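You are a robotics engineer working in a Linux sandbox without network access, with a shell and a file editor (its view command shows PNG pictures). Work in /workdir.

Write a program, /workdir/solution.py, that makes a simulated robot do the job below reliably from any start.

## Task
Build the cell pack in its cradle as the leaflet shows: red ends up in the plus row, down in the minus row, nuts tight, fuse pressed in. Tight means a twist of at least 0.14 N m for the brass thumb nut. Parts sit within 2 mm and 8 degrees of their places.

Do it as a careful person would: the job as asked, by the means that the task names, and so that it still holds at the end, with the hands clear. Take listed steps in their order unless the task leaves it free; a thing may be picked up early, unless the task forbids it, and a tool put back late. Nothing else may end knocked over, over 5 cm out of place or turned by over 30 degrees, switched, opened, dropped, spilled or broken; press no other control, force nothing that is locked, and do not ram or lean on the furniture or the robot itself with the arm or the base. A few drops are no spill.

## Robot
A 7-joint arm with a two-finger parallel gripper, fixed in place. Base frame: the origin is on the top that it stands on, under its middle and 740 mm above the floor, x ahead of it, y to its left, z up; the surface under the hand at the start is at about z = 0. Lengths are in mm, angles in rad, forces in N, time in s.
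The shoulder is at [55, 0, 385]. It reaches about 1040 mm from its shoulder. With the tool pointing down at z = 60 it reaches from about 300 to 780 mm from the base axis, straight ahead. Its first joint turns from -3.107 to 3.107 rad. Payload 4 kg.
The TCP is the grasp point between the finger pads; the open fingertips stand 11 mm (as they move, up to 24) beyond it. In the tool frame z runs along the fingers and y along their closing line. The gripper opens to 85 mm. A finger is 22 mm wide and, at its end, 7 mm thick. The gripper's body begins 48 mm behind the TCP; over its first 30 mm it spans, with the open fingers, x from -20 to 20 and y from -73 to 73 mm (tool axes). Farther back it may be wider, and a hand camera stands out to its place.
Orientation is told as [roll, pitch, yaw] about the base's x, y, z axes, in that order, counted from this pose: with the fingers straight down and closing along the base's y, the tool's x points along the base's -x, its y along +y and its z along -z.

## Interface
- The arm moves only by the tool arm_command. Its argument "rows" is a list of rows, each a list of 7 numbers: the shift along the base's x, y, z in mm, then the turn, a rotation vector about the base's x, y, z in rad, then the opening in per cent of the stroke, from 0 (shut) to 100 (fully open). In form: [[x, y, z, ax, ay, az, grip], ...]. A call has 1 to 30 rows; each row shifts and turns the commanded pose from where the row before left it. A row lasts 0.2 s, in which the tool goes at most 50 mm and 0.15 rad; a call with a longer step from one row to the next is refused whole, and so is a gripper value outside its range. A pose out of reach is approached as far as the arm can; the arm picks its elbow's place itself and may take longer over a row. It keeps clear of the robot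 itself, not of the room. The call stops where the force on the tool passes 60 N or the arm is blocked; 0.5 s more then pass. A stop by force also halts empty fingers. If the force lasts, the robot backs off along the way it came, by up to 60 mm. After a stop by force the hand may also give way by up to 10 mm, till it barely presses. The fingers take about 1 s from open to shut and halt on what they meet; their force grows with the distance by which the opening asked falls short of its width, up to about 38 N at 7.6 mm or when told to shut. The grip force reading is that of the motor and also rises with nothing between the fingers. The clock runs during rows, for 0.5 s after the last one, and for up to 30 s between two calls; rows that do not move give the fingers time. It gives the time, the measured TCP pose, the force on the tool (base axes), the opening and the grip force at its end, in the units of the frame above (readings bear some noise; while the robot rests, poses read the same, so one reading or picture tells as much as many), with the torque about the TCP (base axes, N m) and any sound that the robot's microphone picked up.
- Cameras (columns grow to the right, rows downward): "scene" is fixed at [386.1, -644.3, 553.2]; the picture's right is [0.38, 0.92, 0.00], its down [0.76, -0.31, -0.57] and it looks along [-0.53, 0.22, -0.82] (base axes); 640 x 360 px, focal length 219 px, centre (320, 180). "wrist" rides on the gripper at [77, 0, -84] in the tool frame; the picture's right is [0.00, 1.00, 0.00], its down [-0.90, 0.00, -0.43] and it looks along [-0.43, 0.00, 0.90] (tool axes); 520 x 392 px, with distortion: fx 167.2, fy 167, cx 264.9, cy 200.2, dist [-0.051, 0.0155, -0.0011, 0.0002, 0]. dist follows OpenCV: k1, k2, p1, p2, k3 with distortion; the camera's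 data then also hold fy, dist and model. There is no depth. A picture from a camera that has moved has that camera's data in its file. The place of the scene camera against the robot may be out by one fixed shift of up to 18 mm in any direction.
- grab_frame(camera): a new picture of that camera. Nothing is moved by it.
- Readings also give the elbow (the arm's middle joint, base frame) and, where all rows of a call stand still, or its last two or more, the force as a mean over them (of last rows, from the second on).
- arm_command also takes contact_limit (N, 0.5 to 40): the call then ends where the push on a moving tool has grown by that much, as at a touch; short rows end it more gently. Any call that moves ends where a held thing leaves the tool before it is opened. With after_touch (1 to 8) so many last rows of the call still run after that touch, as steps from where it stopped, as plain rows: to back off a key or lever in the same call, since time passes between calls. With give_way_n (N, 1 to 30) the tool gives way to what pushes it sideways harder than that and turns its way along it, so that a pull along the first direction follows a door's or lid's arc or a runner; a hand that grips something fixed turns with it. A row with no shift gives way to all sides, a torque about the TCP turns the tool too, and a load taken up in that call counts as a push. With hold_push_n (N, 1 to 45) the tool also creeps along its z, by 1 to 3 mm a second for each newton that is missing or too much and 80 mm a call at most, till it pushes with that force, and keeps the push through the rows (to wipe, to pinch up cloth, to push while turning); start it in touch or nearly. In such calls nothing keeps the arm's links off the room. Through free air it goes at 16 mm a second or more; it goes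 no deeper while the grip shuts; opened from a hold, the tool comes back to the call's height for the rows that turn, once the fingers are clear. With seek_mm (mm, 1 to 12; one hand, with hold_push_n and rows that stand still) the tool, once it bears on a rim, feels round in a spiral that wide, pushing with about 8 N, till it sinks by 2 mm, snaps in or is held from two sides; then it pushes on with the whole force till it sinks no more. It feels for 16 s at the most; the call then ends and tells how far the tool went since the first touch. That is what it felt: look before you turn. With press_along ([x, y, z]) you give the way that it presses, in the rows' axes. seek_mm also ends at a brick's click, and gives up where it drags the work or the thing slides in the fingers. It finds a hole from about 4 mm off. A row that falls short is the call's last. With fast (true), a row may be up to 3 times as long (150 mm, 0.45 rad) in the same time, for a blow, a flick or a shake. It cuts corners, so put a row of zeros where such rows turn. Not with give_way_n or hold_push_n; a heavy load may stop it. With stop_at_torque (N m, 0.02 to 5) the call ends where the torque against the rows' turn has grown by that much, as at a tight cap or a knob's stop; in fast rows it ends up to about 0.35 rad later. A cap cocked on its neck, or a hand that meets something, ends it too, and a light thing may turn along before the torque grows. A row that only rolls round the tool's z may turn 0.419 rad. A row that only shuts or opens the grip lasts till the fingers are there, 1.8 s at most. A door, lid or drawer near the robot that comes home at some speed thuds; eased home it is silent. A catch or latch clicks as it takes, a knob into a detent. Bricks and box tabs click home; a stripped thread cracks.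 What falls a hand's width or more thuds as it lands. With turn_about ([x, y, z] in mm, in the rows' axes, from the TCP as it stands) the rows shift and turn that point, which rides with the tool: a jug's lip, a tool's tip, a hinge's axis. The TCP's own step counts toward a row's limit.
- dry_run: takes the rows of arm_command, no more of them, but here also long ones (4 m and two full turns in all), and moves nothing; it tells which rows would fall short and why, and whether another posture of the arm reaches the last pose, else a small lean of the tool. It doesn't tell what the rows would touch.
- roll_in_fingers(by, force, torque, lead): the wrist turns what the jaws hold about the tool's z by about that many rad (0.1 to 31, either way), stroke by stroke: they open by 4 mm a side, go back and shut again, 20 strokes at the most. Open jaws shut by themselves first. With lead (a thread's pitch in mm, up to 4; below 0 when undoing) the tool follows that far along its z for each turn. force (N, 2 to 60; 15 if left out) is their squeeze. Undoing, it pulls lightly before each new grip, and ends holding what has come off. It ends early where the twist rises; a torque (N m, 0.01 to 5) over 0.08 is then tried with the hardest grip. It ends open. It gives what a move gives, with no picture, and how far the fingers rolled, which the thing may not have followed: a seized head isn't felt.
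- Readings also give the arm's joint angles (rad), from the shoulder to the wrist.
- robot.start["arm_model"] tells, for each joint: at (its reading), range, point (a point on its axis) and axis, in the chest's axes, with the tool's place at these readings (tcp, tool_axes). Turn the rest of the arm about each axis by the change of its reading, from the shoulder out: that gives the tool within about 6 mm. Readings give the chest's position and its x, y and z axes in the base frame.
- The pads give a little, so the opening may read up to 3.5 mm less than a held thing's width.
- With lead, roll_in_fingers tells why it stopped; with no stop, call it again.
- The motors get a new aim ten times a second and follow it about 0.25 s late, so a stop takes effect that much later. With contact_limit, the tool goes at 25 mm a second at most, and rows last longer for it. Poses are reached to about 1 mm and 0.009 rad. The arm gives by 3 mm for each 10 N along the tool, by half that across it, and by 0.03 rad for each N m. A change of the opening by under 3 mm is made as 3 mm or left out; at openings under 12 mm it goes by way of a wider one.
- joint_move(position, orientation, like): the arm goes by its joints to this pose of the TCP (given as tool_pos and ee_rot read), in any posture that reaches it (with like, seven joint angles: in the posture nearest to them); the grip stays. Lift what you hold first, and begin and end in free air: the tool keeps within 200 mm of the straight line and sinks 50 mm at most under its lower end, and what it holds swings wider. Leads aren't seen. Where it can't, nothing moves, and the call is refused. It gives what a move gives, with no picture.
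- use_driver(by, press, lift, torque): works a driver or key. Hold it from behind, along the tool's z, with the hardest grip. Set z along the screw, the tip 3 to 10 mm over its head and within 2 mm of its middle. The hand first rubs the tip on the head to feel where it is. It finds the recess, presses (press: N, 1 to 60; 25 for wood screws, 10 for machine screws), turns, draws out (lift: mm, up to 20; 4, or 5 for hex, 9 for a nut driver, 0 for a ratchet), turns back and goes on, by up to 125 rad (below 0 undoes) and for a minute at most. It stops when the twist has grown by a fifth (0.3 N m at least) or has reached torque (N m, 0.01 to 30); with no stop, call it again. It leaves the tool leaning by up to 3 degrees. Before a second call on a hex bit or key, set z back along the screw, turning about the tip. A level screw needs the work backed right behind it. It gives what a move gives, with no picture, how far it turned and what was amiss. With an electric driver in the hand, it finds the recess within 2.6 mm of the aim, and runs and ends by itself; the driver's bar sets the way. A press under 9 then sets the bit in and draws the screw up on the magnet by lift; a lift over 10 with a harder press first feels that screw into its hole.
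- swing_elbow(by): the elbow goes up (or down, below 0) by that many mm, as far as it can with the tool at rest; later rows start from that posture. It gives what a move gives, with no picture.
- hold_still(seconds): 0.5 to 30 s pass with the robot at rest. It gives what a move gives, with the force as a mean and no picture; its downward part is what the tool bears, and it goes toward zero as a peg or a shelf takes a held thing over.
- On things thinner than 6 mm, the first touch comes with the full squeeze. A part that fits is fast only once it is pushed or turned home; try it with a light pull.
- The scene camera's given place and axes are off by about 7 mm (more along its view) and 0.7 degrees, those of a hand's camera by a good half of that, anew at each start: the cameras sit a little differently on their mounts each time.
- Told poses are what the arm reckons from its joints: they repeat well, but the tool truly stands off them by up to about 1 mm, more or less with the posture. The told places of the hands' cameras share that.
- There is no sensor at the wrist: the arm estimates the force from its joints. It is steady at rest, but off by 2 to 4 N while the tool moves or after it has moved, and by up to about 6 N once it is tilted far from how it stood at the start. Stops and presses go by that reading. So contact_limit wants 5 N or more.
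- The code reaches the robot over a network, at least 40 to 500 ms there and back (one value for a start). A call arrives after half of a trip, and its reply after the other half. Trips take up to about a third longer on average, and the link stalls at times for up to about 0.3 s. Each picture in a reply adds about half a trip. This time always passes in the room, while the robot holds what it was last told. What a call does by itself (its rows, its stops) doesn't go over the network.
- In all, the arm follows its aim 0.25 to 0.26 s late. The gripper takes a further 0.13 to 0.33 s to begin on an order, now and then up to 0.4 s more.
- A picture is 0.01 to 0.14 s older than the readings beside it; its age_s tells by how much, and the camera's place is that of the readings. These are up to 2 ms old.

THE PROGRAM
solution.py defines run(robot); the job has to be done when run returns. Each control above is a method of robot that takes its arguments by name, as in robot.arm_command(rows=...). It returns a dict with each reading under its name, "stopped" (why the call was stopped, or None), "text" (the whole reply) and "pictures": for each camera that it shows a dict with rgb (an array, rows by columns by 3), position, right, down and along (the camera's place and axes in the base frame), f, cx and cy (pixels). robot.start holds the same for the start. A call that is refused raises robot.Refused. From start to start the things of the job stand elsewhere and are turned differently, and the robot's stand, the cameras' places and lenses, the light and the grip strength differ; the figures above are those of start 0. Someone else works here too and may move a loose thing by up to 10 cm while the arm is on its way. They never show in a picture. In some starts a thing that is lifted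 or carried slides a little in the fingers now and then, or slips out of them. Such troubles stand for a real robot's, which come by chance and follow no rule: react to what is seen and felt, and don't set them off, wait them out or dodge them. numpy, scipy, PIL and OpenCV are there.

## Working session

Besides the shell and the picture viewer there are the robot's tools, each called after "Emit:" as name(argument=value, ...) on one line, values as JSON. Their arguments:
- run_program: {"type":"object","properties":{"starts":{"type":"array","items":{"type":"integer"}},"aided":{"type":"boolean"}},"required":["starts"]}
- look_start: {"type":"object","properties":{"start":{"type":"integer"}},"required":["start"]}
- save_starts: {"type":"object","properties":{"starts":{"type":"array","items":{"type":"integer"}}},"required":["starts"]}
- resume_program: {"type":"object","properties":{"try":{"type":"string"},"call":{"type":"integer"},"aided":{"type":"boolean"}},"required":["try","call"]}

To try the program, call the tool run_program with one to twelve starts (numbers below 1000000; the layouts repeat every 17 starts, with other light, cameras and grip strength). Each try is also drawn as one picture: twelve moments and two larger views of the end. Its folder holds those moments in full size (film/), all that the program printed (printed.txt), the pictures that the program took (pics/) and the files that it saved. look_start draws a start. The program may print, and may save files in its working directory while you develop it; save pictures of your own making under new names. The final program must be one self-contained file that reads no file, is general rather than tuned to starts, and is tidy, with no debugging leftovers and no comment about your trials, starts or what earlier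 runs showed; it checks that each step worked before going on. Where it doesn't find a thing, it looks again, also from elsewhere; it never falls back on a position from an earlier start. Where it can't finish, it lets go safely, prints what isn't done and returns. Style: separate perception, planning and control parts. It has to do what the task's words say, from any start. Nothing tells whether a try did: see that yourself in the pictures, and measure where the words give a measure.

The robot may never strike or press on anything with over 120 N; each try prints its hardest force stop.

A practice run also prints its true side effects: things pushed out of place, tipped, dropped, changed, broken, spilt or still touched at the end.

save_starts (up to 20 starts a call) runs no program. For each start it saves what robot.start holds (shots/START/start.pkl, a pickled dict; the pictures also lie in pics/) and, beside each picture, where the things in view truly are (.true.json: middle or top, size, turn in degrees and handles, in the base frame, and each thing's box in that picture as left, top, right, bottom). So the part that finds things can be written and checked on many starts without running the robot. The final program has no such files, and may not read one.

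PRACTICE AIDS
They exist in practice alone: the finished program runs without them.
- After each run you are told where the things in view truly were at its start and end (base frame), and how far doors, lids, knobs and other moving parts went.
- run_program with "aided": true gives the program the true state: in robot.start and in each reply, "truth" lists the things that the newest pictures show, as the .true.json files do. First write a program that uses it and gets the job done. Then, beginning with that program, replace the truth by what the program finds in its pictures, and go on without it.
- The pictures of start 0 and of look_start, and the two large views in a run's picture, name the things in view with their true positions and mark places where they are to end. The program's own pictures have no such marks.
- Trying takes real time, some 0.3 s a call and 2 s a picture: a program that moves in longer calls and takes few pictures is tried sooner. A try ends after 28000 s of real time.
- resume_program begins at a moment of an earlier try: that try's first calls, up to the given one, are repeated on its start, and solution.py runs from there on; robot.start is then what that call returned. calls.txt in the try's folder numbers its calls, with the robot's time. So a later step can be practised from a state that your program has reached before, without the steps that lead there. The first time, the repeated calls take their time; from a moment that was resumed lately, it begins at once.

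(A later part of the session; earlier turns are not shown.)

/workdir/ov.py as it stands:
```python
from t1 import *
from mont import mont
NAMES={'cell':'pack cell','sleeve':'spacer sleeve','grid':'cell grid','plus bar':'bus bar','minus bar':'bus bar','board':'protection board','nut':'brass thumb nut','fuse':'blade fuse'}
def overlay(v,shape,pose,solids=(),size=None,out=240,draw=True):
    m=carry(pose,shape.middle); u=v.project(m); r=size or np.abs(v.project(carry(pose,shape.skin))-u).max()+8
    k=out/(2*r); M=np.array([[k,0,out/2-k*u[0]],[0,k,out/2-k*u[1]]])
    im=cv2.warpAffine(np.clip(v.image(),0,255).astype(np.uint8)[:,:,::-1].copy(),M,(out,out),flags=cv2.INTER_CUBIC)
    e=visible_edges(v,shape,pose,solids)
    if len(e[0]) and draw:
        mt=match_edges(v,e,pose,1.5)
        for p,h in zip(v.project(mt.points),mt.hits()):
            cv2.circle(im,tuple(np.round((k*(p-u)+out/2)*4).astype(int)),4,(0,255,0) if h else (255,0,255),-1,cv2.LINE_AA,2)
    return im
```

```bash
cd /workdir && cut -c1-200 runs/019_start0/log.txt | grep -v "^$" | tail -n +151 | head -75; ls -la --time-style=full-iso runs/019_start0/pics | awk '{print $7,$9}' | sed -n '4p;40p;80p;160p;300p;$p'; ls -ld --time-style=full-iso runs/019_start*/film.png
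```

```text
PLAN grid [337.7 -381.8 20.7] cost 6.86 tilt 0.22 0.14 twist -1.58 -0.78 #392
hover score 0.86 [0.3 -0.0 0.0][-0 -0 0]
   true - believed [0.1 0.9 0.3] in tool [-0.8 -0.3 -0.3] tilt 10 vs 10
shut [0.1 -0.3 0.3][0 -2 -3]  F[-1.4 -0.2 0.8] Tz -0.15 gap 56.0 t 826.8 #396 
hand share 0.73 [-0.1 -0.5 0.3][-1 -1 -2] seat [0.0 -0.0] #399
   true - believed [0.5 0.1 0.0] in tool [-0.1 -0.5 -0.1] tilt 1 vs 0
touch [0.4 0.2 -0.1][3 -2 -4]  F[-0.5 4.3 8.5] Tz -0.1 gap 56.0 t 845.2 #403 
after score 0.80 [-0.5 0.3 -0.1][-0 5 -3]
inspect score 0.79 [0.0 0.6 0.6][1 13 2]
   true - believed [0.6 0.5 0.2] in tool [0.7 0.2 -0.2] tilt 0 vs 1
PLAN plus bar [329.4 -240.5 24.8] cost 2.00 tilt 0.00 0.00 twist -0.75 -0.40 #412
hover score 0.53 [0.4 -0.3 -0.0][0 0 -2]
   true - believed [0.1 0.8 0.2] in tool [-0.8 -0.2 -0.2] tilt 0 vs 0
shut [-0.1 -0.2 -0.5][1 -2 -1]  F[0.2 0.3 0.1] Tz 0.02 gap 11.5 t 873.7 #416 
hand share 0.41 [-0.3 0.1 0.0][-0 -0 0] seat [-0.5 0.3] #418
   true - believed [0.2 1.6 -0.4] in tool [-1.6 -0.2 0.4] tilt 0 vs 0
touch [0.0 -0.8 0.4][-1 4 2]  F[-0.8 1.2 7.5] Tz 0.12 gap 11.5 t 882.0 #421 
after score 0.42 [-0.6 0.2 -0.3][-1 0 3]
after3 score 0.70 [-0.7 0.2 0.5][-4 15 8]
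inspect score 0.80 [0.2 0.4 0.6][-70 49 -1]
   true - believed [0.2 0.5 0.2] in tool [-0.4 0.2 -0.2] tilt 6 vs 7
PLAN minus bar [407.8 -256.5 22.5] cost 2.09 tilt 0.09 0.00 twist 0.07 -0.45 #436
hover score 0.72 [-0.3 -0.1 0.0][-0 0 -10]
   true - believed [0.4 0.6 0.5] in tool [0.0 -0.7 -0.5] tilt 6 vs 5
shut [0.1 0.5 -0.5][1 -2 0]  F[0.3 1.2 0.5] Tz 0.07 gap 11.5 t 920.8 #440 
hand share 0.48 [0.1 0.1 3.7][0 123 4] seat [-0.3 0.2] #442
   true - believed [0.2 0.3 0.0] in tool [-0.3 -0.2 -0.0] tilt 1 vs 0
touch [0.4 0.1 -1.9][-0 4 -5]  F[-0.6 0.6 2.3] Tz 0.05 gap 11.5 t 929.4 #445 
after score 0.37 [-0.5 -0.1 0.0][-0 -0 -5]
after3 score 0.71 [-0.5 -0.4 0.2][-2 18 -4]
inspect score 0.85 [0.2 0.3 0.3][-3 6 -0]
   true - believed [0.4 0.7 -0.4] in tool [-0.7 0.5 0.4] tilt 0 vs 0
PLAN board [384.6 -605.7 23.4] cost 1.20 tilt 0.00 0.00 twist -0.58 -0.43 #460
hover score 0.64 [0.1 0.1 -0.0][-0 0 -3]
   true - believed [0.3 0.6 -0.3] in tool [-0.6 -0.3 0.3] tilt 0 vs 0
shut [-0.5 -0.3 0.2][2 2 2]  F[-0.2 -0.2 0.8] Tz 0.07 gap 53.9 t 964.6 #464 
hand share 0.77 [-0.5 0.1 0.4][-3 5 -1] seat [0.0 -0.0] #466
   true - believed [0.4 1.2 -0.6] in tool [-1.2 -0.4 0.6] tilt 1 vs 0
touch [-0.2 0.5 0.7][-5 -1 3]  F[-1.1 0.8 2.3] Tz -0.11 gap 53.9 t 973.7 #469 
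after score 0.50 [-0.7 0.4 -0.5][-1 -0 5]
PLAN nut 2 [450.4 -459.2 15.0] cost 0.86 tilt 0.00 0.00 twist -0.69 -0.38 #472
hover score 0.22 [0.4 1.8 0.0][-0 0 -0]
   true - believed [0.3 -0.6 -0.0] in tool [0.6 -0.2 0.0] tilt 0 vs 0
TROUBLE the nut isn't where it was [450.8 -459.9 138.7]  F[-0.4 0.2 -0.1] Tz 0.06 gap 34.3 t 982.0 #474 
LIST #491 t 1004.5 fu[170 -738 13]87 nu[451 -459 15]80 nu[340 -490 15]72
PLAN nut 2 [450.5 -459.0 15.0] cost 0.87 tilt 0.00 0.00 twist -0.68 -0.38 #491
hover score 0.21 [-0.2 1.2 0.0][0 0 0]
   true - believed [0.7 -0.2 -0.0] in tool [0.2 -0.7 0.0] tilt 0 vs 0
TROUBLE the nut isn't where it was [451.4 -458.6 138.8]  F[-0.3 0.9 0.4] Tz -0.08 gap 33.9 t 1012.6 #493 
LIST #510 t 1035.0 fu[170 -738 13]88 nu[451 -459 15]79 nu[340 -490 15]74
PLAN nut 2 [450.5 -459.2 15.0] cost 0.87 tilt 0.00 0.00 twist -0.70 -0.38 #510
hover score 0.22 [-0.0 1.5 -0.0][0 -0 -0]
   true - believed [0.5 -0.4 0.0] in tool [0.4 -0.5 -0.0] tilt 0 vs 0
TROUBLE the nut isn't where it was [451.1 -459.3 139.2]  F[-0.1 0.5 -0.2] Tz -0.06 gap 34.3 t 1043.0 #512 
LIST #546 t 1092.6 fu[170 -738 13]89 nu[450 -459 15]84 nu[339 -490 15]82
PLAN nut 2 [450.4 -459.0 15.0] cost 0.87 tilt 0.00 0.00 twist -0.72 -0.38 #546
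hover score 0.22 [0.3 0.8 -0.0][0 0 -0]
   true - believed [0.3 0.2 0.0] in tool [-0.2 -0.3 -0.0] tilt 0 vs 0
TROUBLE the nut isn't where it was [450.6 -459.4 139.2]  F[-1.0 -0.5 0.5] Tz -0.04 gap 34.3 t 1100.9 #548 
LIST #565 t 1123.6 fu[170 -738 13]85 nu[451 -459 15]77 nu[340 -490 15]75
PLAN nut 2 [450.5 -459.1 15.0] cost 0.87 tilt 0.00 0.00 twist -0.70 -0.38 #565
hover score 0.22 [-0.0 1.2 0.0][0 -0 0]
   true - believed [0.5 -0.1 -0.0] in tool [0.1 -0.5 0.0] tilt 0 vs 0
TROUBLE the nut isn't where it was [449.7 -458.8 139.4]  F[-0.8 -0.4 -0.3] Tz 0.05 gap 34.3 t 1132.4 #567 
LIST #584 t 1155.0 fu[171 -738 13]90 nu[451 -459 15]75 nu[340 -490 15]72
PLAN nut 2 [450.6 -459.1 15.0] cost 0.87 tilt 0.00 0.00 twist -0.70 -0.38 #584
hover score 0.22 [-0.1 1.3 0.0][0 -0 0]
   true - believed [0.5 -0.2 -0.0] in tool [0.2 -0.5 0.0] tilt 0 vs 0
TROUBLE the nut isn't where it was [451.0 -459.2 139.3]  F[-0.1 1.4 -0.7] Tz -0.22 gap 33.9 t 1163.6 #586 
LIST #620 t 1213.3 fu[170 -739 13]88 nu[451 -459 15]84 nu[339 -490 15]83
PLAN nut 2 [450.6 -459.0 15.0] cost 0.87 tilt 0.00 0.00 twist -0.70 -0.38 #620
hover score 0.22 [0.1 1.6 0.0][0 -0 0]
   true - believed [0.3 -0.6 -0.0] in tool [0.6 -0.3 0.0] tilt 0 vs 0
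TROUBLE the nut isn't where it was [451.1 -458.8 139.3]  F[-0.8 0.0 -0.7] Tz -0.02 gap 33.6 t 1221.5 #622 
LIST #639 t 1244.2 fu[177 -738 13]87 nu[450 -459 15]80 nu[340 -490 15]75
00:00:00.000000000 000_scene.json
00:00:00.000000000 050_wrist.json
00:00:00.000000000 126_wrist.json
00:00:00.000000000 230_wrist.json
00:00:00.000000000 455_wrist.json
00:00:00.000000000 717_wrist.png
-rw-r--r-- 1 agent agent 1452076 1970-01-01 00:00:00.000000000 +0000 runs/019_start0/film.png
-rw-r--r-- 1 agent agent 1468395 1970-01-01 00:00:00.000000000 +0000 runs/019_start15/film.png
-rw-r--r-- 1 agent agent 1569423 1970-01-01 00:00:00.000000000 +0000 runs/019_start3/film.png
```

```bash
cd /workdir && cat mont.py; ls runs/019_start0/ov047* runs/019_start0/pics | head -20; grep -n "^hover score 0.[0-4]" runs/019_start*/log.txt | cut -c1-100; grep -v "^$" runs/019_start3/log.txt | cut -c1-200 | grep -v "^hover\|^shut\|^after \|true - " | sed -n '1,200p' | awk '/^PLAN minus bar/{c++} c<3' | tail -n +2 | head -90
```

```text
import sys,cv2,glob,numpy as np
def mont(files,out,cols=2,s=1.0,box=None,label=True):
    ims=[]
    for f in files:
        im=cv2.imread(f) if isinstance(f,str) else f
        if box: im=im[box[1]:box[3],box[0]:box[2]]
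        im=cv2.resize(im,None,fx=s,fy=s,interpolation=cv2.INTER_CUBIC if s>=1 else cv2.INTER_AREA)
        if label and isinstance(f,str): cv2.putText(im,f.split('/')[-1][:-4],(3,14),0,.45,(0,255,255),1)
        ims.append(im)
    h=max(i.shape[0] for i in ims); w=max(i.shape[1] for i in ims)
    ims=[cv2.copyMakeBorder(i,0,h-i.shape[0],0,w-i.shape[1],0) for i in ims]
    while len(ims)%cols: ims.append(ims[0]*0)
    cv2.imwrite(out,np.vstack([np.hstack(ims[i:i+cols]) for i in range(0,len(ims),cols)]))
if __name__=='__main__':
    import argparse
    p=argparse.ArgumentParser(); p.add_argument('f',nargs='+'); p.add_argument('-o',default='v/a.png'); p.add_argument('-c',type=int,default=2); p.add_argument('-s',type=float,default=1); p.add_argument('-b',type=int,nargs=4)
    a=p.parse_args(); mont(a.f,a.o,a.c,a.s,a.b)
runs/019_start0/ov0472_after.png
runs/019_start0/ov0474_hover.png

runs/019_start0/pics:
000_scene.json
000_scene.png
000_wrist.json
000_wrist.png
002_wrist.json
002_wrist.png
005_wrist.json
005_wrist.png
007_wrist.json
007_wrist.png
009_wrist.json
009_wrist.png
012_wrist.json
012_wrist.png
014_wrist.json
014_wrist.png
runs/019_start0/log.txt:214:hover score 0.22 [0.4 1.8 0.0][-0 0 -0]
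runs/019_start0/log.txt:220:hover score 0.21 [-0.2 1.2 0.0][0 0 0]
runs/019_start0/log.txt:226:hover score 0.22 [-0.0 1.5 -0.0][0 -0 -0]
runs/019_start0/log.txt:232:hover score 0.22 [0.3 0.8 -0.0][0 0 -0]
runs/019_start0/log.txt:238:hover score 0.22 [-0.0 1.2 0.0][0 -0 0]
runs/019_start0/log.txt:244:hover score 0.22 [-0.1 1.3 0.0][0 -0 0]
runs/019_start0/log.txt:250:hover score 0.22 [0.1 1.6 0.0][0 -0 0]
runs/019_start0/log.txt:256:hover score 0.22 [0.3 1.4 0.0][0 0 0]
runs/019_start0/log.txt:262:hover score 0.21 [0.5 1.7 0.0][0 0 -0]
runs/019_start3/log.txt:111:hover score 0.41 [-0.4 1.9 -0.0][-0 0 0]
runs/019_start3/log.txt:160:hover score 0.31 [-0.9 -0.4 0.0][-0 0 6]
runs/019_start3/log.txt:168:hover score 0.34 [-0.9 -0.4 0.0][-0 0 3]
runs/019_start3/log.txt:176:hover score 0.31 [-1.4 -0.2 0.0][-0 0 -6]
runs/019_start3/log.txt:184:hover score 0.30 [-0.7 -0.5 0.0][-0 -0 3]
runs/019_start3/log.txt:192:hover score 0.35 [-0.8 -0.4 0.0][-0 0 1]
runs/019_start3/log.txt:200:hover score 0.36 [-0.7 -0.4 0.0][-0 0 -2]
runs/019_start3/log.txt:221:hover score 0.22 [-0.6 0.1 -0.0][-0 0 -0]
runs/019_start3/log.txt:227:hover score 0.21 [-0.8 -0.0 0.0][-0 0 -0]
runs/019_start3/log.txt:233:hover score 0.21 [-1.2 0.1 0.0][-0 -0 -0]
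runs/019_start3/log.txt:239:hover score 0.22 [-0.5 -0.1 0.0][-0 0 -0]
runs/019_start3/log.txt:245:hover score 0.22 [-0.6 -0.0 -0.0][0 0 -0]
runs/019_start3/log.txt:251:hover score 0.22 [-0.9 -0.0 0.0][-0 0 -0]
runs/019_start3/log.txt:257:hover score 0.22 [-0.6 0.3 -0.0][-0 0 0]
runs/019_start3/log.txt:263:hover score 0.22 [-0.8 -0.1 0.0][-0 0 -0]
runs/019_start3/log.txt:269:hover score 0.22 [-0.8 -0.1 -0.0][0 0 -0]
inspect score 0.88 [0.5 0.2 0.0][-70 -34 -6]
PLAN STAGE cell [749.3 209.5 9.0] cost 2.31 tilt 0.17 0.17 twist -0.28 -2.20 #34
hand share 0.43 [-0.2 -0.4 -0.0][-2 0 10] seat [-0.0 0.0] #40
set down [-0.2 0.0 0.2][2 1 3] row 10: CONTACT F[0.8 0.5 -1.1] Tz 0.14 gap 17.9 t 113.5 #43 
inspect score 0.85 [0.2 0.1 -1.1][-153 -46 15]
PLAN plus cell 1 [30.0 425.6 20.5] cost 6.84 tilt 0.87 0.65 twist -0.32 -0.25 #51
hand share 0.48 [-0.5 -0.1 0.3][1 -2 -0] seat [-0.3 0.1] #58
touch [0.2 0.1 0.2][-1 4 -3]  F[0.3 -0.6 2.6] Tz 0.0 gap 17.9 t 154.6 #61 
PLAN plus cell 3 [303.5 197.1 42.5] cost 0.08 tilt 0.00 0.00 twist 0.04 -0.71 #64
hand share 0.55 [0.2 0.0 -0.0][-1 -1 -0] seat [0.2 0.2] #70
touch [0.1 -0.0 -0.2][-1 -2 3]  F[0.4 0.7 0.3] Tz 0.13 gap 17.9 t 177.2 #73 
PLAN plus cell 2 [59.2 285.8 42.5] cost 0.97 tilt 0.14 0.14 twist 0.05 -0.48 #76
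hand share 0.55 [-0.2 -0.3 -0.0][1 -0 -0] seat [-0.0 0.2] #82
touch [0.2 -0.5 0.3][2 2 -3]  F[1.1 1.2 -0.9] Tz 0.22 gap 18.3 t 202.9 #85 
after3 score 0.81 [-0.1 0.5 -0.3][10 -3 -0]
PLAN plus cell 4 [234.3 161.4 42.5] cost 2.19 tilt 0.14 0.14 twist 0.00 1.78 #94
hand share 0.79 [0.3 0.4 -0.0][1 -1 -0] seat [0.2 0.1] #100
touch [-0.4 0.4 0.1][1 -1 4]  F[1.1 -0.6 -0.5] Tz 0.13 gap 18.3 t 240.6 #103 
after3 score 0.83 [0.3 0.1 -0.4][0 -3 0]
PLAN minus cell 1 [473.6 209.2 42.5] cost 0.98 tilt 0.00 0.00 twist 0.02 -0.86 #112
hand share 0.48 [0.6 -0.1 0.0][-2 -0 -0] seat [0.0 0.1] #118
touch [-0.1 -0.3 -0.1][-1 -3 3]  F[0.0 0.5 -0.2] Tz 0.05 gap 18.3 t 282.3 #121 
PLAN minus cell 3 [515.9 251.2 42.5] cost 0.99 tilt 0.00 0.00 twist 0.07 -0.77 #124
hand share 0.47 [0.0 0.4 2.2][-1 2 0] seat [0.3 -0.1] #130
touch [0.0 0.2 -1.0][-2 1 -2]  F[0.7 -0.6 0.3] Tz 0.15 gap 17.9 t 308.1 #133 
PLAN minus cell 2 [144.0 250.9 42.5] cost 1.78 tilt 0.14 0.14 twist 0.02 -0.54 #136
hand share 0.49 [0.2 -0.0 0.0][-0 -0 0] seat [-0.1 -0.1] #142
touch [0.1 -0.5 -0.2][2 -2 -1]  F[0.6 -0.7 2.0] Tz -0.06 gap 18.3 t 334.6 #145 
after3 score 0.79 [-0.5 -0.5 0.4][-18 22 -0]
PLAN minus cell 4 [185.6 208.8 42.5] cost 2.52 tilt 0.14 0.14 twist -0.01 1.86 #154
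hand share 0.68 [-0.1 0.6 0.0][-0 -0 0] seat [0.5 0.2] #160
touch [0.2 0.5 0.2][2 -0 -3]  F[0.3 0.5 -0.1] Tz 0.28 gap 17.9 t 372.5 #163 
PLAN sleeve 1 [617.8 187.2 32.0] cost 1.03 tilt 0.00 0.00 twist 0.02 -0.88 #166
hand share 0.82 [-0.1 0.1 -0.0][-1 0 0] seat [0.0 0.0] #172
touch [1.0 0.2 57.1][0 -3 -2] row 4: CONTACT F[0.6 0.5 -1.2] Tz 0.01 gap 12.9 t 400.3 #176 
press {'give_way_n': 3} [0.4 0.2 34.4][-1 -1 -2]  F[0.4 0.7 -0.1] Tz 0.17 gap 12.9 t 401.9 #177 
down [0.6 -0.1 -2.0][-1 -3 -2]  F[0.0 -0.4 3.8] Tz 0.21 gap 12.9 t 405.4 #178 
after3 score 0.55 [0.5 0.3 0.0][2 0 -0]
PLAN STAGE sleeve [84.8 220.0 32.0] cost 8.32 tilt 0.70 0.70 twist 0.00 -0.04 #187
hand share 0.74 [-0.1 0.2 -0.1][-0 -5 0] seat [-0.0 -0.0] #193
set down [0.0 0.5 0.7][-0 -0 -2] row 10: CONTACT F[-0.4 -0.7 1.4] Tz 0.11 gap 12.1 t 445.5 #196 
PLAN sleeve 2 [29.8 425.5 32.0] cost 1.07 tilt 0.00 0.00 twist -0.07 -0.66 #198
TROUBLE the fingers didn't get the sleeve [29.2 431.6 62.1]  F[0.4 -0.9 0.3] Tz 0.18 gap 0.0 t 458.8 #202 
LIST #237 t 518.0 gr[324 388 23]92 fu[565 286 13]89 bo[505 385 22]88 nu[354 440 15]86 nu[483 309 15]85 mi[170 444 18]70 pl[155 300 18]67 sl[36 388 16]51
inspect score 0.44 [-0.5 0.2 -1.0][25 -34 -18]
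PLAN STAGE sleeve [35.3 388.0 16.3] cost 5.88 tilt 0.52 1.05 twist -0.11 0.17 #243
hand share 0.75 [0.1 0.7 0.2][-0 0 1] seat [-0.0 0.0] #250
set down [0.2 0.4 0.3][-1 5 2] row 10: CONTACT F[0.6 -0.5 2.0] Tz 0.14 gap 12.1 t 574.5 #253 
PLAN sleeve 2 [29.8 425.5 32.0] cost 1.08 tilt 0.00 0.00 twist 0.19 -0.66 #255
hand share 0.90 [-0.2 -0.4 -0.0][0 1 0] seat [0.3 0.3] #262
touch [0.3 -0.1 -0.1][-4 -1 -2]  F[0.7 -2.1 5.5] Tz 0.16 gap 12.1 t 612.6 #266 
inspect score 0.95 [0.0 0.1 0.3][0 0 0]
PLAN grid [324.1 388.0 23.1] cost 1.03 tilt 0.00 0.00 twist -1.32 -0.76 #275
hand share 0.81 [0.3 -0.0 0.0][-1 -2 1] seat [0.1 0.0] #281
touch [0.3 0.1 -0.1][-1 1 -3]  F[-0.7 -1.8 6.3] Tz 0.29 gap 56.2 t 652.8 #285 
inspect score 0.72 [-0.2 0.3 0.2][-17 -8 0]
PLAN plus bar [155.0 300.1 17.5] cost 2.38 tilt 0.00 0.00 twist -0.84 -0.73 #294
hand share 0.46 [0.2 0.1 0.0][0 -1 0] seat [0.7 -0.1] #300
touch [0.3 0.3 -0.0][0 -2 -2]  F[-0.8 0.6 8.0] Tz 0.11 gap 11.7 t 689.1 #303 
inspect score 0.72 [-0.2 0.1 0.1][-2 3 -3]
PLAN minus bar [170.0 444.0 17.5] cost 2.18 tilt 0.00 0.00 twist -1.10 -0.79 #312
TROUBLE the minus bar isn't where it was [169.9 443.6 140.1]  F[1.0 -1.3 -0.7] Tz -0.03 gap 26.1 t 711.9 #314 
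LIST #331 t 735.9 fu[565 286 13]90 bo[505 385 22]87 nu[483 309 15]82 nu[354 440 15]79 mi[170 444 18]69
inspect score 0.73 [0.2 -0.0 -0.1][-6 7 -1]
PLAN minus bar [170.1 444.1 17.5] cost 2.18 tilt 0.00 0.00 twist -1.10 -0.79 #337
TROUBLE the minus bar isn't where it was [170.2 444.2 141.6]  F[0.3 -1.9 -1.7] Tz 0.01 gap 26.5 t 756.4 #339 
LIST #356 t 779.4 fu[565 286 13]91 bo[505 385 22]87 nu[483 309 15]85 nu[354 440 15]80 mi[170 444 18]69
inspect score 0.73 [-0.1 0.2 0.2][-10 10 -1]
```

```bash
cd /workdir && python mont.py runs/019_start0/ov0474_hover.png runs/019_start3/ov0314_hover.png $(ls runs/019_start3/*hover.png | tail -1) $(ls runs/019_start15/*hover.png | tail -2) runs/019_start3/ov0193_hand.png runs/019_start3/ov0200_hover.png runs/019_start0/ov0284_hand.png runs/019_start0/ov0442_hand.png runs/019_start0/ov0113_hover.png runs/019_start0/ov0367_hover.png runs/019_start3/ov0058_hand.png -c 4; cat rv.py; sed -n 105,125p runs/019_start3/log.txt | cut -c1-200
```

```text
# helpers to rebuild Views from a dev run
from ov import *
import pickle
def loadall(f):
    f=open(f,'rb'); S=[]
    try:
        while 1: S.append(pickle.load(f))
    except EOFError: return S
def runviews(run,state=-1):
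    d=glob.glob(f'runs/{run}*')[0]; S=loadall(d+'/states.pkl'); st=S[state]
    cam=Camera(); cam.mount_error,cam.gains=st['mount'],st['gains']
    b=Bench(st['pose'],[Part(*p) for p in st['loose']],{n:Part(*p) for n,p in st['built'].items()})
    fs=sorted(glob.glob(d+'/pics/*wrist*.png')); L=loadall(d+'/views.pkl'); V={}
    fs=fs[len(fs)-len(L):]
    for f,(n,told,tool,gap,*tr) in zip(fs,L):
        V[n]=View(load(f),cam,tool,gap); V[n].file=f; V[n].truth=tr[0] if tr else None
    return cam,V,b,S
def ortho(v,frame,xs,ys,z,k=12):
    P=plane_grid(frame,xs,ys,z,1/k); u=v.project(P).astype(np.float32)
    return np.clip(cv2.remap(v.image(),u,None,cv2.INTER_CUBIC),0,255).astype(np.uint8)[::-1,:,::-1].copy()
shut [-0.1 0.4 0.3][2 2 -2]  F[0.0 -0.1 0.6] Tz 0.05 gap 12.9 t 434.9 #191 
hand share 0.74 [-0.1 0.2 -0.1][-0 -5 0] seat [-0.0 -0.0] #193
   true - believed [0.1 -1.0 0.1] in tool [-0.9 0.1 0.5] tilt 15 vs 0
set down [0.0 0.5 0.7][-0 -0 -2] row 10: CONTACT F[-0.4 -0.7 1.4] Tz 0.11 gap 12.1 t 445.5 #196 

PLAN sleeve 2 [29.8 425.5 32.0] cost 1.07 tilt 0.00 0.00 twist -0.07 -0.66 #198
hover score 0.41 [-0.4 1.9 -0.0][-0 0 0]
   true - believed [0.7 -9.4 0.0] in tool [-9.4 0.7 0.0] tilt 0 vs 0
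TROUBLE the fingers didn't get the sleeve [29.2 431.6 62.1]  F[0.4 -0.9 0.3] Tz 0.18 gap 0.0 t 458.8 #202 
LIST #237 t 518.0 gr[324 388 23]92 fu[565 286 13]89 bo[505 385 22]88 nu[354 440 15]86 nu[483 309 15]85 mi[170 444 18]70 pl[155 300 18]67 sl[36 388 16]51
inspect score 0.44 [-0.5 0.2 -1.0][25 -34 -18]
   true - believed [-0.3 -0.0 0.7] in tool [0.3 0.0 -0.7] tilt 90 vs 88

PLAN STAGE sleeve [35.3 388.0 16.3] cost 5.88 tilt 0.52 1.05 twist -0.11 0.17 #243
hover score 0.50 [0.2 0.1 -0.0][0 -0 17]
   true - believed [-0.5 -0.1 -0.3] in tool [-0.0 -0.4 0.3] tilt 90 vs 90
shut [-0.1 -0.4 -0.2][-2 0 0]  F[1.1 -0.9 1.3] Tz 0.15 gap 12.1 t 553.9 #247 
hand share 0.75 [0.1 0.7 0.2][-0 0 1] seat [-0.0 0.0] #250
   true - believed [0.3 -0.0 -0.3] in tool [-0.4 0.1 -0.1] tilt 180 vs 0
set down [0.2 0.4 0.3][-1 5 2] row 10: CONTACT F[0.6 -0.5 2.0] Tz 0.14 gap 12.1 t 574.5 #253 
[ WARN:0@0.035] global loadsave.cpp:275 findDecoder imread_('runs/019_start0/ov0113_hover.png'): can't open/read file: check file path/integrity
Traceback (most recent call last):
  File "/workdir/mont.py", line 17, in <module>
    a=p.parse_args(); mont(a.f,a.o,a.c,a.s,a.b)
                      ~~~~^^^^^^^^^^^^^^^^^^^^^
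  File "/workdir/mont.py", line 7, in mont
    im=cv2.resize(im,None,fx=s,fy=s,interpolation=cv2.INTER_CUBIC if s>=1 else cv2.INTER_AREA)
cv2.error: OpenCV(4.12.0) /io/opencv/modules/imgproc/src/resize.cpp:4208: error: (-215:Assertion failed) !ssize.empty() in function 'resize'
```

View /workdir/v/a.png

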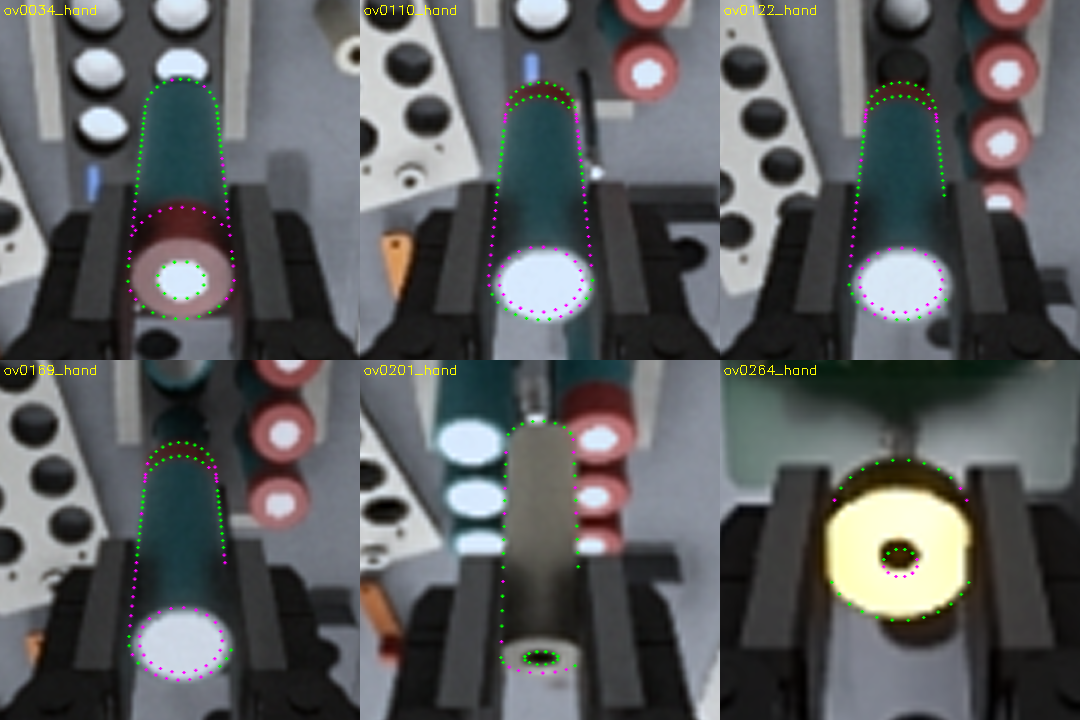

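```bash
cd /workdir && python mont.py runs/019_start0/ov0474_hover.png runs/019_start3/ov0314_hover.png $(ls runs/019_start3/*hover.png | tail -1) $(ls runs/019_start15/*hover.png | tail -2) runs/019_start3/ov0193_hand.png runs/019_start3/ov0200_hover.png runs/019_start0/ov0284_hand.png runs/019_start0/ov0442_hand.png runs/019_start0/ov011[3-5]_hover.png runs/019_start0/ov036[67]_hover.png runs/019_start3/ov0058_hand.png -c 4
```

```text
(no output)
```

View /workdir/v/a.png

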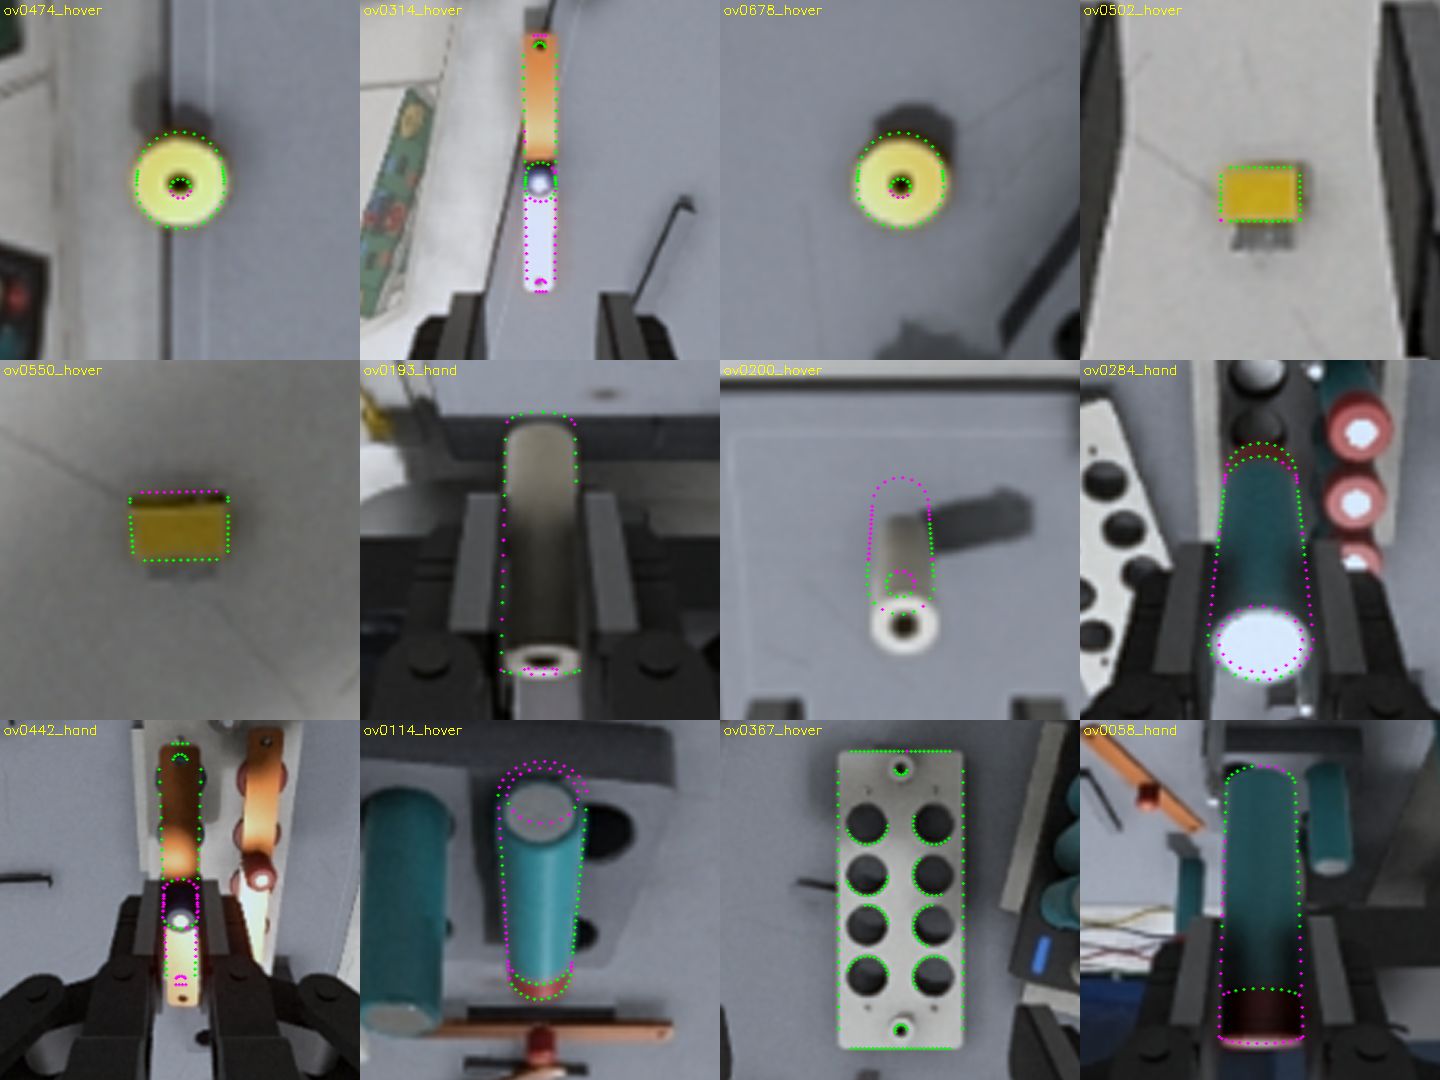

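```bash
cd /workdir && grep -v "^$" runs/019_start15/log.txt | cut -c1-190 | grep -v "^hover\|^shut\|^after " | awk '/true - /{ if(prev ~ /^hand/) print; prev=""; next} {print; prev=$0}' | sed -n '1,140p'
```

```text
LIST #28 t 40.6 gr[349 394 20]94 ce[235 209 43]92 ce[523 209 43]92 bo[555 385 22]91 fu[607 33 3]91 ce[566 251 43]90 nu[508 309 15]90 sl[191 136 22]90 nu[595 315 15]90 ce[677 169 43]89 ce[194
inspect score 0.82 [-0.6 3.3 -0.7][-57 -77 24]
PLAN plus cell 4 [323.7 104.3 11.1] cost 6.42 tilt 0.70 0.81 twist 0.32 -0.40 #34
hand share 0.46 [-0.1 0.6 0.6][-0 -106 1] seat [0.1 0.0] #41
   true - believed [1.6 0.2 -1.1] in tool [0.3 -0.2 1.9] tilt 4 vs 0
touch [0.9 -0.6 2.1][10 36 -6] row 4: CONTACT F[-2.1 1.6 2.8] Tz 0.02 gap 18.1 t 96.5 #45 
press {'give_way_n': 3} [1.0 -0.3 1.9][11 36 -11]  F[-3.3 1.2 11.8] Tz 0.01 gap 18.1 t 98.2 #46 
down [1.1 -0.2 2.2][11 43 -14] row 3: CONTACT F[-2.1 1.1 2.6] Tz -0.06 gap 18.1 t 99.6 #47 
PLAN plus cell 2 [676.9 169.1 42.5] cost 0.07 tilt 0.00 0.00 twist -0.02 -0.66 #50
hand share 0.61 [0.4 0.0 0.0][2 -1 -0] seat [0.1 0.2] #56
   true - believed [0.5 0.8 0.3] in tool [0.5 -0.8 -0.3] tilt 0 vs 0
touch [0.7 -0.1 0.2][2 2 -1]  F[0.2 -0.7 -0.1] Tz 0.31 gap 18.1 t 126.0 #59 
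PLAN plus cell 1 [433.9 157.0 42.5] cost 0.25 tilt 0.00 0.00 twist -0.03 -0.70 #62
hand share 0.61 [-0.2 0.1 -0.0][1 0 0] seat [0.1 0.3] #68
   true - believed [-0.2 0.1 -0.4] in tool [-0.2 -0.0 0.4] tilt 0 vs 0
touch [0.4 0.3 0.2][-4 2 3]  F[0.7 -0.1 0.3] Tz -0.01 gap 18.1 t 146.5 #71 
after3 score 0.87 [0.2 0.5 -0.1][2 7 -0]
PLAN plus cell 3 [89.3 324.3 42.5] cost 0.32 tilt 0.00 0.00 twist 0.13 -0.63 #80
hand share 0.62 [0.3 -0.1 -0.0][2 1 0] seat [-0.0 0.4] #86
   true - believed [0.4 0.5 -0.2] in tool [0.4 -0.5 0.2] tilt 0 vs 0
touch [0.1 0.1 0.2][-3 1 3]  F[-0.3 0.0 1.9] Tz 0.21 gap 18.1 t 181.5 #89 
after3 score 0.84 [0.2 0.5 0.2][-1 13 -0]
PLAN minus cell 1 [523.5 209.0 42.5] cost 0.98 tilt 0.00 0.00 twist 0.09 -0.76 #98
hand share 0.65 [0.4 0.5 0.0][-1 -0 0] seat [0.1 0.1] #104
   true - believed [0.9 -0.0 0.7] in tool [0.9 0.0 -0.7] tilt 180 vs 180
touch [0.2 -0.3 0.2][4 0 -4]  F[-1.0 -1.3 0.3] Tz 0.19 gap 18.4 t 225.8 #107 
PLAN minus cell 3 [565.8 251.0 42.5] cost 0.98 tilt 0.00 0.00 twist 0.10 -0.68 #110
hand share 0.50 [0.6 -0.0 0.1][1 -0 -0] seat [-0.1 0.4] #116
   true - believed [1.5 -0.1 0.4] in tool [1.5 0.1 -0.4] tilt 179 vs 180
touch [0.3 -0.1 0.7][-3 1 3]  F[-0.2 -1.5 0.9] Tz 0.17 gap 18.1 t 255.0 #119 
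PLAN minus cell 2 [193.7 250.6 42.5] cost 1.78 tilt 0.14 0.14 twist -0.03 -0.52 #122
hand share 0.56 [0.5 0.5 0.0][-0 -0 0] seat [0.1 0.2] #128
   true - believed [0.8 0.1 0.3] in tool [0.8 -0.1 -0.4] tilt 180 vs 180
touch [0.3 -0.2 0.0][2 0 1]  F[0.0 -0.9 -0.6] Tz 0.16 gap 18.1 t 283.4 #131 
PLAN minus cell 4 [235.4 208.6 42.5] cost 1.81 tilt 0.14 0.14 twist 0.04 -0.49 #134
hand share 0.48 [-0.8 -0.6 16.4][2 -172 2] seat [0.0 0.5] #140
   true - believed [1.0 0.2 0.8] in tool [0.8 -0.2 -0.9] tilt 179 vs 180
touch [0.1 0.1 -0.6][4 -2 4]  F[-2.0 0.5 -1.2] Tz 0.12 gap 18.1 t 307.9 #143 
after3 score 0.40 [-1.2 1.3 3.7][-84 -29 1]
LIST #168 t 345.2 bo[555 385 23]90 sl[191 136 22]88 nu[595 315 15]88 gr[349 394 20]86 fu[608 32 3]86 nu[508 309 15]85 sl[647 211 32]80 mi[190 385 25]73 pl[211 312 16]69 ce[415 271 43]59
inspect score 0.64 [-0.6 -0.1 1.0][15 13 68]
PLAN minus cell 4 [414.0 270.6 42.7] cost 5.32 tilt 0.16 0.14 twist -1.21 2.11 #174
TROUBLE the fingers didn't get down to the cell [399.2 270.7 98.9] row 10: CONTACT F[-1.6 0.0 -0.6] Tz 0.19 gap 24.8 t 395.4 #177 
LIST #195 t 422.8 bo[555 385 23]90 sl[191 136 22]89 fu[608 32 3]88 nu[595 315 15]88 gr[349 394 20]86 nu[508 309 15]85 sl[647 211 32]78 mi[190 385 25]71 pl[211 312 16]69 ce[413 271 43]57
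inspect score 0.68 [0.1 0.1 1.5][19 -47 -48]
PLAN minus cell 4 [413.6 270.7 42.7] cost 4.83 tilt 0.29 0.00 twist -1.88 -0.64 #201
hand share 0.19 [-0.3 0.5 8.2][-0 -17 -1] seat [0.1 0.4] #207
   true - believed [0.5 0.0 15.1] in tool [0.5 -0.0 -15.1] tilt 178 vs 180
touch [-0.0 -0.3 -0.2][-1 -0 1]  F[-1.1 0.3 1.2] Tz 0.07 gap 18.4 t 483.0 #210 
PLAN sleeve 1 [646.8 211.2 32.0] cost 1.03 tilt 0.00 0.00 twist 0.10 -0.77 #213
hand share 0.87 [-0.3 0.6 -0.0][1 0 0] seat [-0.1 -0.3] #219
   true - believed [-0.7 0.5 -0.4] in tool [-0.6 -0.5 0.4] tilt 0 vs 0
touch [-0.1 0.2 0.1][-3 -1 3]  F[-1.8 -1.5 11.4] Tz 0.28 gap 11.9 t 514.0 #223 
after3 score 0.71 [-0.3 0.2 -0.2][3 -1 -0]
PLAN sleeve 2 [191.0 135.6 22.0] cost 3.38 tilt 0.44 0.44 twist -0.00 -0.33 #232
hand share 0.93 [0.1 0.2 -0.1][1 0 -1] seat [-0.1 0.6] #238
   true - believed [0.1 0.1 -0.3] in tool [0.3 -0.2 0.2] tilt 1 vs 0
touch [1.0 0.2 57.4][-1 8 -4] row 4: CONTACT F[1.4 -1.4 0.4] Tz 0.02 gap 11.9 t 556.0 #242 
press {'give_way_n': 3} [1.3 0.3 57.3][-1 10 -3]  F[1.2 -4.1 11.0] Tz -0.04 gap 11.9 t 557.7 #243 
down [-0.3 -0.1 -0.3][-0 8 -3] row 21: CONTACT F[0.4 -2.6 -0.9] Tz -0.07 gap 11.9 t 562.6 #244 
inspect score 0.94 [0.1 0.2 0.0][3 -2 -2]
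PLAN grid [349.4 394.2 19.5] cost 2.46 tilt 0.13 0.00 twist 1.44 -0.67 #253
hand share 0.80 [0.6 0.4 -0.0][1 -1 3] seat [-0.0 0.4] #259
   true - believed [1.5 0.0 -0.1] in tool [1.5 0.0 0.1] tilt 0 vs 0
touch [0.1 -0.1 5.6][2 2 -1] row 6: CONTACT F[-1.0 -2.6 0.1] Tz 0.08 gap 55.9 t 602.6 #263 
press {'give_way_n': 3} [0.1 0.0 5.6][2 2 -0]  F[-1.4 -3.6 10.7] Tz 0.02 gap 55.9 t 604.3 #264 
down [0.1 0.0 5.6][-0 2 -0] row 3: CONTACT F[-0.8 -1.2 -0.7] Tz 0.0 gap 55.9 t 605.6 #265 
press {'seek_mm': 2.5} [0.5 -0.3 -0.4][-6 7 9]  F[-4.2 -4.6 5.7] Tz -0.24 gap 55.9 t 623.1 #266 {'the tool went since the first touch': [0.5, 0.1, -0.1]}
inspect score 0.68 [-0.1 -0.4 1.5][-69 1 5]
PLAN STAGE plus bar [210.5 311.8 16.0] cost 7.01 tilt 0.00 1.17 twist -2.50 0.01 #275
hand share 0.73 [-0.0 0.5 -0.1][-3 0 1] seat [0.8 -1.5] #283
   true - believed [-0.4 0.3 -0.0] in tool [-0.2 -0.3 -0.3] tilt 21 vs 23
set down [0.2 -0.2 -2.8][3 2 4]  F[-3.1 1.8 1.0] Tz 0.15 gap 11.9 t 681.0 #286 
inspect score 0.79 [-1.7 -1.5 0.5][6 -17 3]
PLAN plus bar [78.1 303.6 17.5] cost 2.07 tilt 0.00 0.00 twist 0.06 -0.64 #297
TROUBLE the plus bar slipped out of the fingers [78.2 303.3 144.5] row 6: the held thing left the tool; the commanded pose is now the measured one F[-0.8 0.1 -1.4] Tz 0.04 gap 0.0 t 729.0 #3
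LIST #319 t 753.4 bo[555 385 23]90 fu[608 32 3]89 nu[595 315 15]88 nu[508 309 15]85 pl[64 301 16]75 mi[190 385 25]72
inspect score 0.70 [1.2 0.1 0.6][3 -2 0]
PLAN STAGE plus bar [65.2 301.5 16.0] cost 5.58 tilt 0.00 1.17 twist 1.53 0.01 #325
hand share 0.71 [0.3 0.4 0.5][2 0 -2] seat [1.0 -1.9] #332
   true - believed [0.3 0.1 0.7] in tool [0.8 -0.1 0.0] tilt 23 vs 23
set down [-0.1 0.2 -2.4][-0 1 2]  F[-4.1 2.1 0.8] Tz 0.02 gap 11.9 t 797.8 #335 
inspect score 0.80 [-2.0 -1.6 0.5][3 -11 2]
PLAN plus bar [77.8 303.5 17.5] cost 2.07 tilt 0.00 0.00 twist 0.06 -0.64 #346
TROUBLE the plus bar slipped out of the fingers [266.8 300.9 148.4] row 15: the held thing left the tool; the commanded pose is now the measured one F[-1.3 -1.0 -0.2] Tz 0.08 gap 0.0 t 847.8
LIST #368 t 873.3 fu[608 32 3]90 bo[555 385 22]90 nu[595 315 15]89 nu[508 309 15]86 pl[223 303 18]73 mi[190 385 25]72
inspect score 0.86 [0.1 -0.1 0.4][-14 -8 -1]
PLAN plus bar [222.8 302.8 17.5] cost 2.37 tilt 0.00 0.00 twist -0.56 -0.64 #374
hand share 0.59 [-0.6 0.2 -0.1][-0 -2 5] seat [0.6 0.1] #380
   true - believed [0.3 -0.1 0.7] in tool [0.3 0.1 -0.7] tilt 0 vs 0
touch [0.3 0.9 -0.1][-2 -1 2]  F[-0.8 -1.1 8.8] Tz 0.14 gap 11.6 t 909.8 #383 
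inspect score 0.84 [0.1 0.0 0.0][-6 2 0]
PLAN minus bar [190.0 384.6 24.9] cost 2.00 tilt 0.00 0.00 twist -1.31 -0.70 #392
hand share 0.70 [-0.5 0.1 0.0][-0 -1 -11] seat [0.7 0.1] #398
   true - believed [0.2 0.4 -0.2] in tool [0.2 -0.4 0.2] tilt 0 vs 0
touch [0.1 0.5 0.5][-0 1 -3]  F[-1.3 -0.8 7.1] Tz 0.22 gap 11.6 t 949.4 #401 
inspect score 0.88 [0.2 0.1 0.5][-3 1 -0]
PLAN board [555.1 384.9 22.8] cost 1.25 tilt 0.00 0.00 twist -0.75 -0.67 #410
TROUBLE the board slipped out of the fingers [555.0 385.3 113.9] row 5: the held thing left the tool; the commanded pose is now the measured one F[-1.4 0.5 -1.2] Tz 0.11 gap 7.3 t 980.6 #415
LIST #433 t 1006.8 bo[554 383 23]90 fu[608 33 3]89 nu[595 315 15]88 nu[508 309 15]86
inspect score 0.88 [0.2 0.1 0.2][-3 1 -1]
PLAN board [554.5 383.2 22.8] cost 1.25 tilt 0.00 0.00 twist -0.74 -0.67 #439
hand share 0.86 [0.1 0.0 0.1][-0 0 -1] seat [-0.0 0.0] #445
   true - believed [0.5 -0.2 -0.4] in tool [0.5 0.2 0.4] tilt 0 vs 0
touch [0.7 0.1 0.3][-1 2 -0]  F[-1.9 -1.4 1.7] Tz 0.25 gap 54.0 t 1044.6 #448 
PLAN nut 2 [594.8 315.0 15.0] cost 0.72 tilt 0.00 0.00 twist -0.01 -0.59 #451
hand share 0.76 [0.1 0.4 0.0][-0 -0 -0] seat [0.9 -0.3] #457
   true - believed [0.6 0.4 0.1] in tool [0.6 -0.4 -0.1] tilt 1 vs 0
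touch [-0.0 -0.0 5.3][-0 0 1] row 12: CONTACT F[-1.1 0.5 0.6] Tz 0.24 gap 18.9 t 1070.2 #460 
roll [-0.5 -0.1 4.2][1 -5 -1721]  F[0.6 -0.3 -0.9] Tz 0.16 gap 28.9 t 1104.0 #461 {'fingers rolled': 7.994, 'strokes': 4}
roll [-1.1 -0.2 3.0][8 -10 -300]  F[-0.6 -0.5 -0.7] Tz 0.28 gap 28.9 t 1148.3 #463 {'fingers rolled': 7.994, 'strokes': 4}
roll [-0.7 -0.3 3.4][9 3 -2016]  F[-1.2 0.3 -1.2] Tz 0.09 gap 28.9 t 1184.4 #465 {'fingers rolled': 7.994, 'strokes': 4}
roll [-0.5 -0.5 0.6][2 -0 -591]  F[-1.5 -0.1 -2.0] Tz 0.16 gap 28.9 t 1229.1 #467 {'fingers rolled': 7.994, 'strokes': 4}
roll [-0.6 -0.2 0.5][-0 -3 -812] the twist at the wrist rose to the torque asked for F[-1.0 -1.0 -1.5] Tz -0.01 gap 29.2 t 1272.4 #469 {'fingers rolled': 6.51, 'strokes': 5}
PLAN nut 1 [507.8 308.8 15.0] cost 0.75 tilt 0.00 0.00 twist -0.09 -0.77 #472
hand share 0.75 [0.1 0.2 -0.0][-0 -0 -0] seat [0.9 0.4] #478
   true - believed [0.3 0.2 0.1] in tool [0.3 -0.2 -0.1] tilt 0 vs 0
touch [-0.3 -0.3 4.9][-0 -4 -1] row 12: CONTACT F[-1.0 0.3 2.0] Tz 0.25 gap 19.7 t 1297.2 #481 
roll [-0.4 -0.4 3.5][-11 -11 -1719]  F[0.1 0.0 -0.7] Tz 0.08 gap 30.8 t 1330.9 #482 {'fingers rolled': 7.994, 'strokes': 4}
roll [0.1 -0.9 3.3][11 -3 -289]  F[-0.2 0.6 -2.5] Tz 0.14 gap 29.7 t 1374.9 #484 {'fingers rolled': 7.994, 'strokes': 4}
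roll [-0.2 0.2 2.1][-0 -13 -2020]  F[-1.4 -0.1 0.1] Tz 0.14 gap 30.0 t 1409.8 #486 {'fingers rolled': 7.994, 'strokes': 4}
roll [-0.7 -0.8 1.0][14 1 -598]  F[-0.6 0.0 -1.0] Tz 0.08 gap 28.9 t 1454.2 #488 {'fingers rolled': 7.994, 'strokes': 4}
roll [-0.4 -0.4 0.0][7 1 -226] the twist at the wrist rose to the torque asked for F[-1.0 1.0 -0.2] Tz 0.05 gap 28.9 t 1496.4 #490 {'fingers rolled': 6.946, 'strokes': 5}
inspect score 0.87 [0.5 -0.8 -0.3][36 39 -13]
PLAN fuse [608.2 32.0 2.6] cost 7.38 tilt 0.87 0.70 twist -0.08 0.39 #499
hand share 0.75 [-0.6 0.3 0.3][-0 -1 -0] seat [1.0 -0.8] #507
touch [0.6 0.7 0.3][-5 -0 -3]  F[-2.1 0.2 -0.6] Tz 0.44 gap 18.9 t 1546.9 #510 
press6 [0.6 0.9 0.0][-11 -3 -4]  F[-3.3 -0.5 6.3] Tz 0.41 gap 18.9 t 1548.8 #511 
press15 [0.6 0.8 -0.4][-18 -2 -4]  F[-4.6 -0.8 14.6] Tz 0.48 gap 18.9 t 1551.1 #512 
seek [-2.0 3.0 -1.1][-7 -1 14]  F[-3.4 -1.6 6.1] Tz 0.42 gap 18.9 t 1568.0 #513 {'the tool went since the first touch': [-2.5, 2.0, -0.8]}
press28 [-1.3 4.5 -2.6][-21 -0 -6]  F[-5.3 -2.6 27.3] Tz 0.35 gap 18.9 t 1570.7 #514 
press40 [-1.2 4.8 -3.1][-27 -1 -7]  F[-5.7 -3.3 39.6] Tz 0.38 gap 18.9 t 1573.5 #515 
TROUBLE a pose is out of reach [379.2 276.7 112.8]  F[-2.7 -0.4 2.6] Tz 0.38 gap 18.9 t 1575.4 #516 
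hand share 0.93 [-8.3 0.2 6.8][-0 -1 0] seat [0.0 -0.0] #519
set down [0.8 0.1 -3.5][1 -2 3]  F[-1.7 1.8 3.7] Tz -0.08 gap 18.9 t 1591.6 #522 
LIST #542 t 1626.5 fu[606 28 3]90
inspect score 0.90 [-4.2 -4.8 -0.6][-51 28 -3136]
PLAN fuse [601.3 22.8 2.6] cost 8.37 tilt 0.52 1.05 twist 0.51 0.19 #548
hand share 0.94 [-0.0 0.9 -0.0][-1 0 0] seat [1.6 0.7] #555
touch [0.4 -0.2 5.3][9 -5 6] row 13: CONTACT F[-0.3 0.6 3.6] Tz 0.17 gap 18.9 t 1669.4 #558 
```

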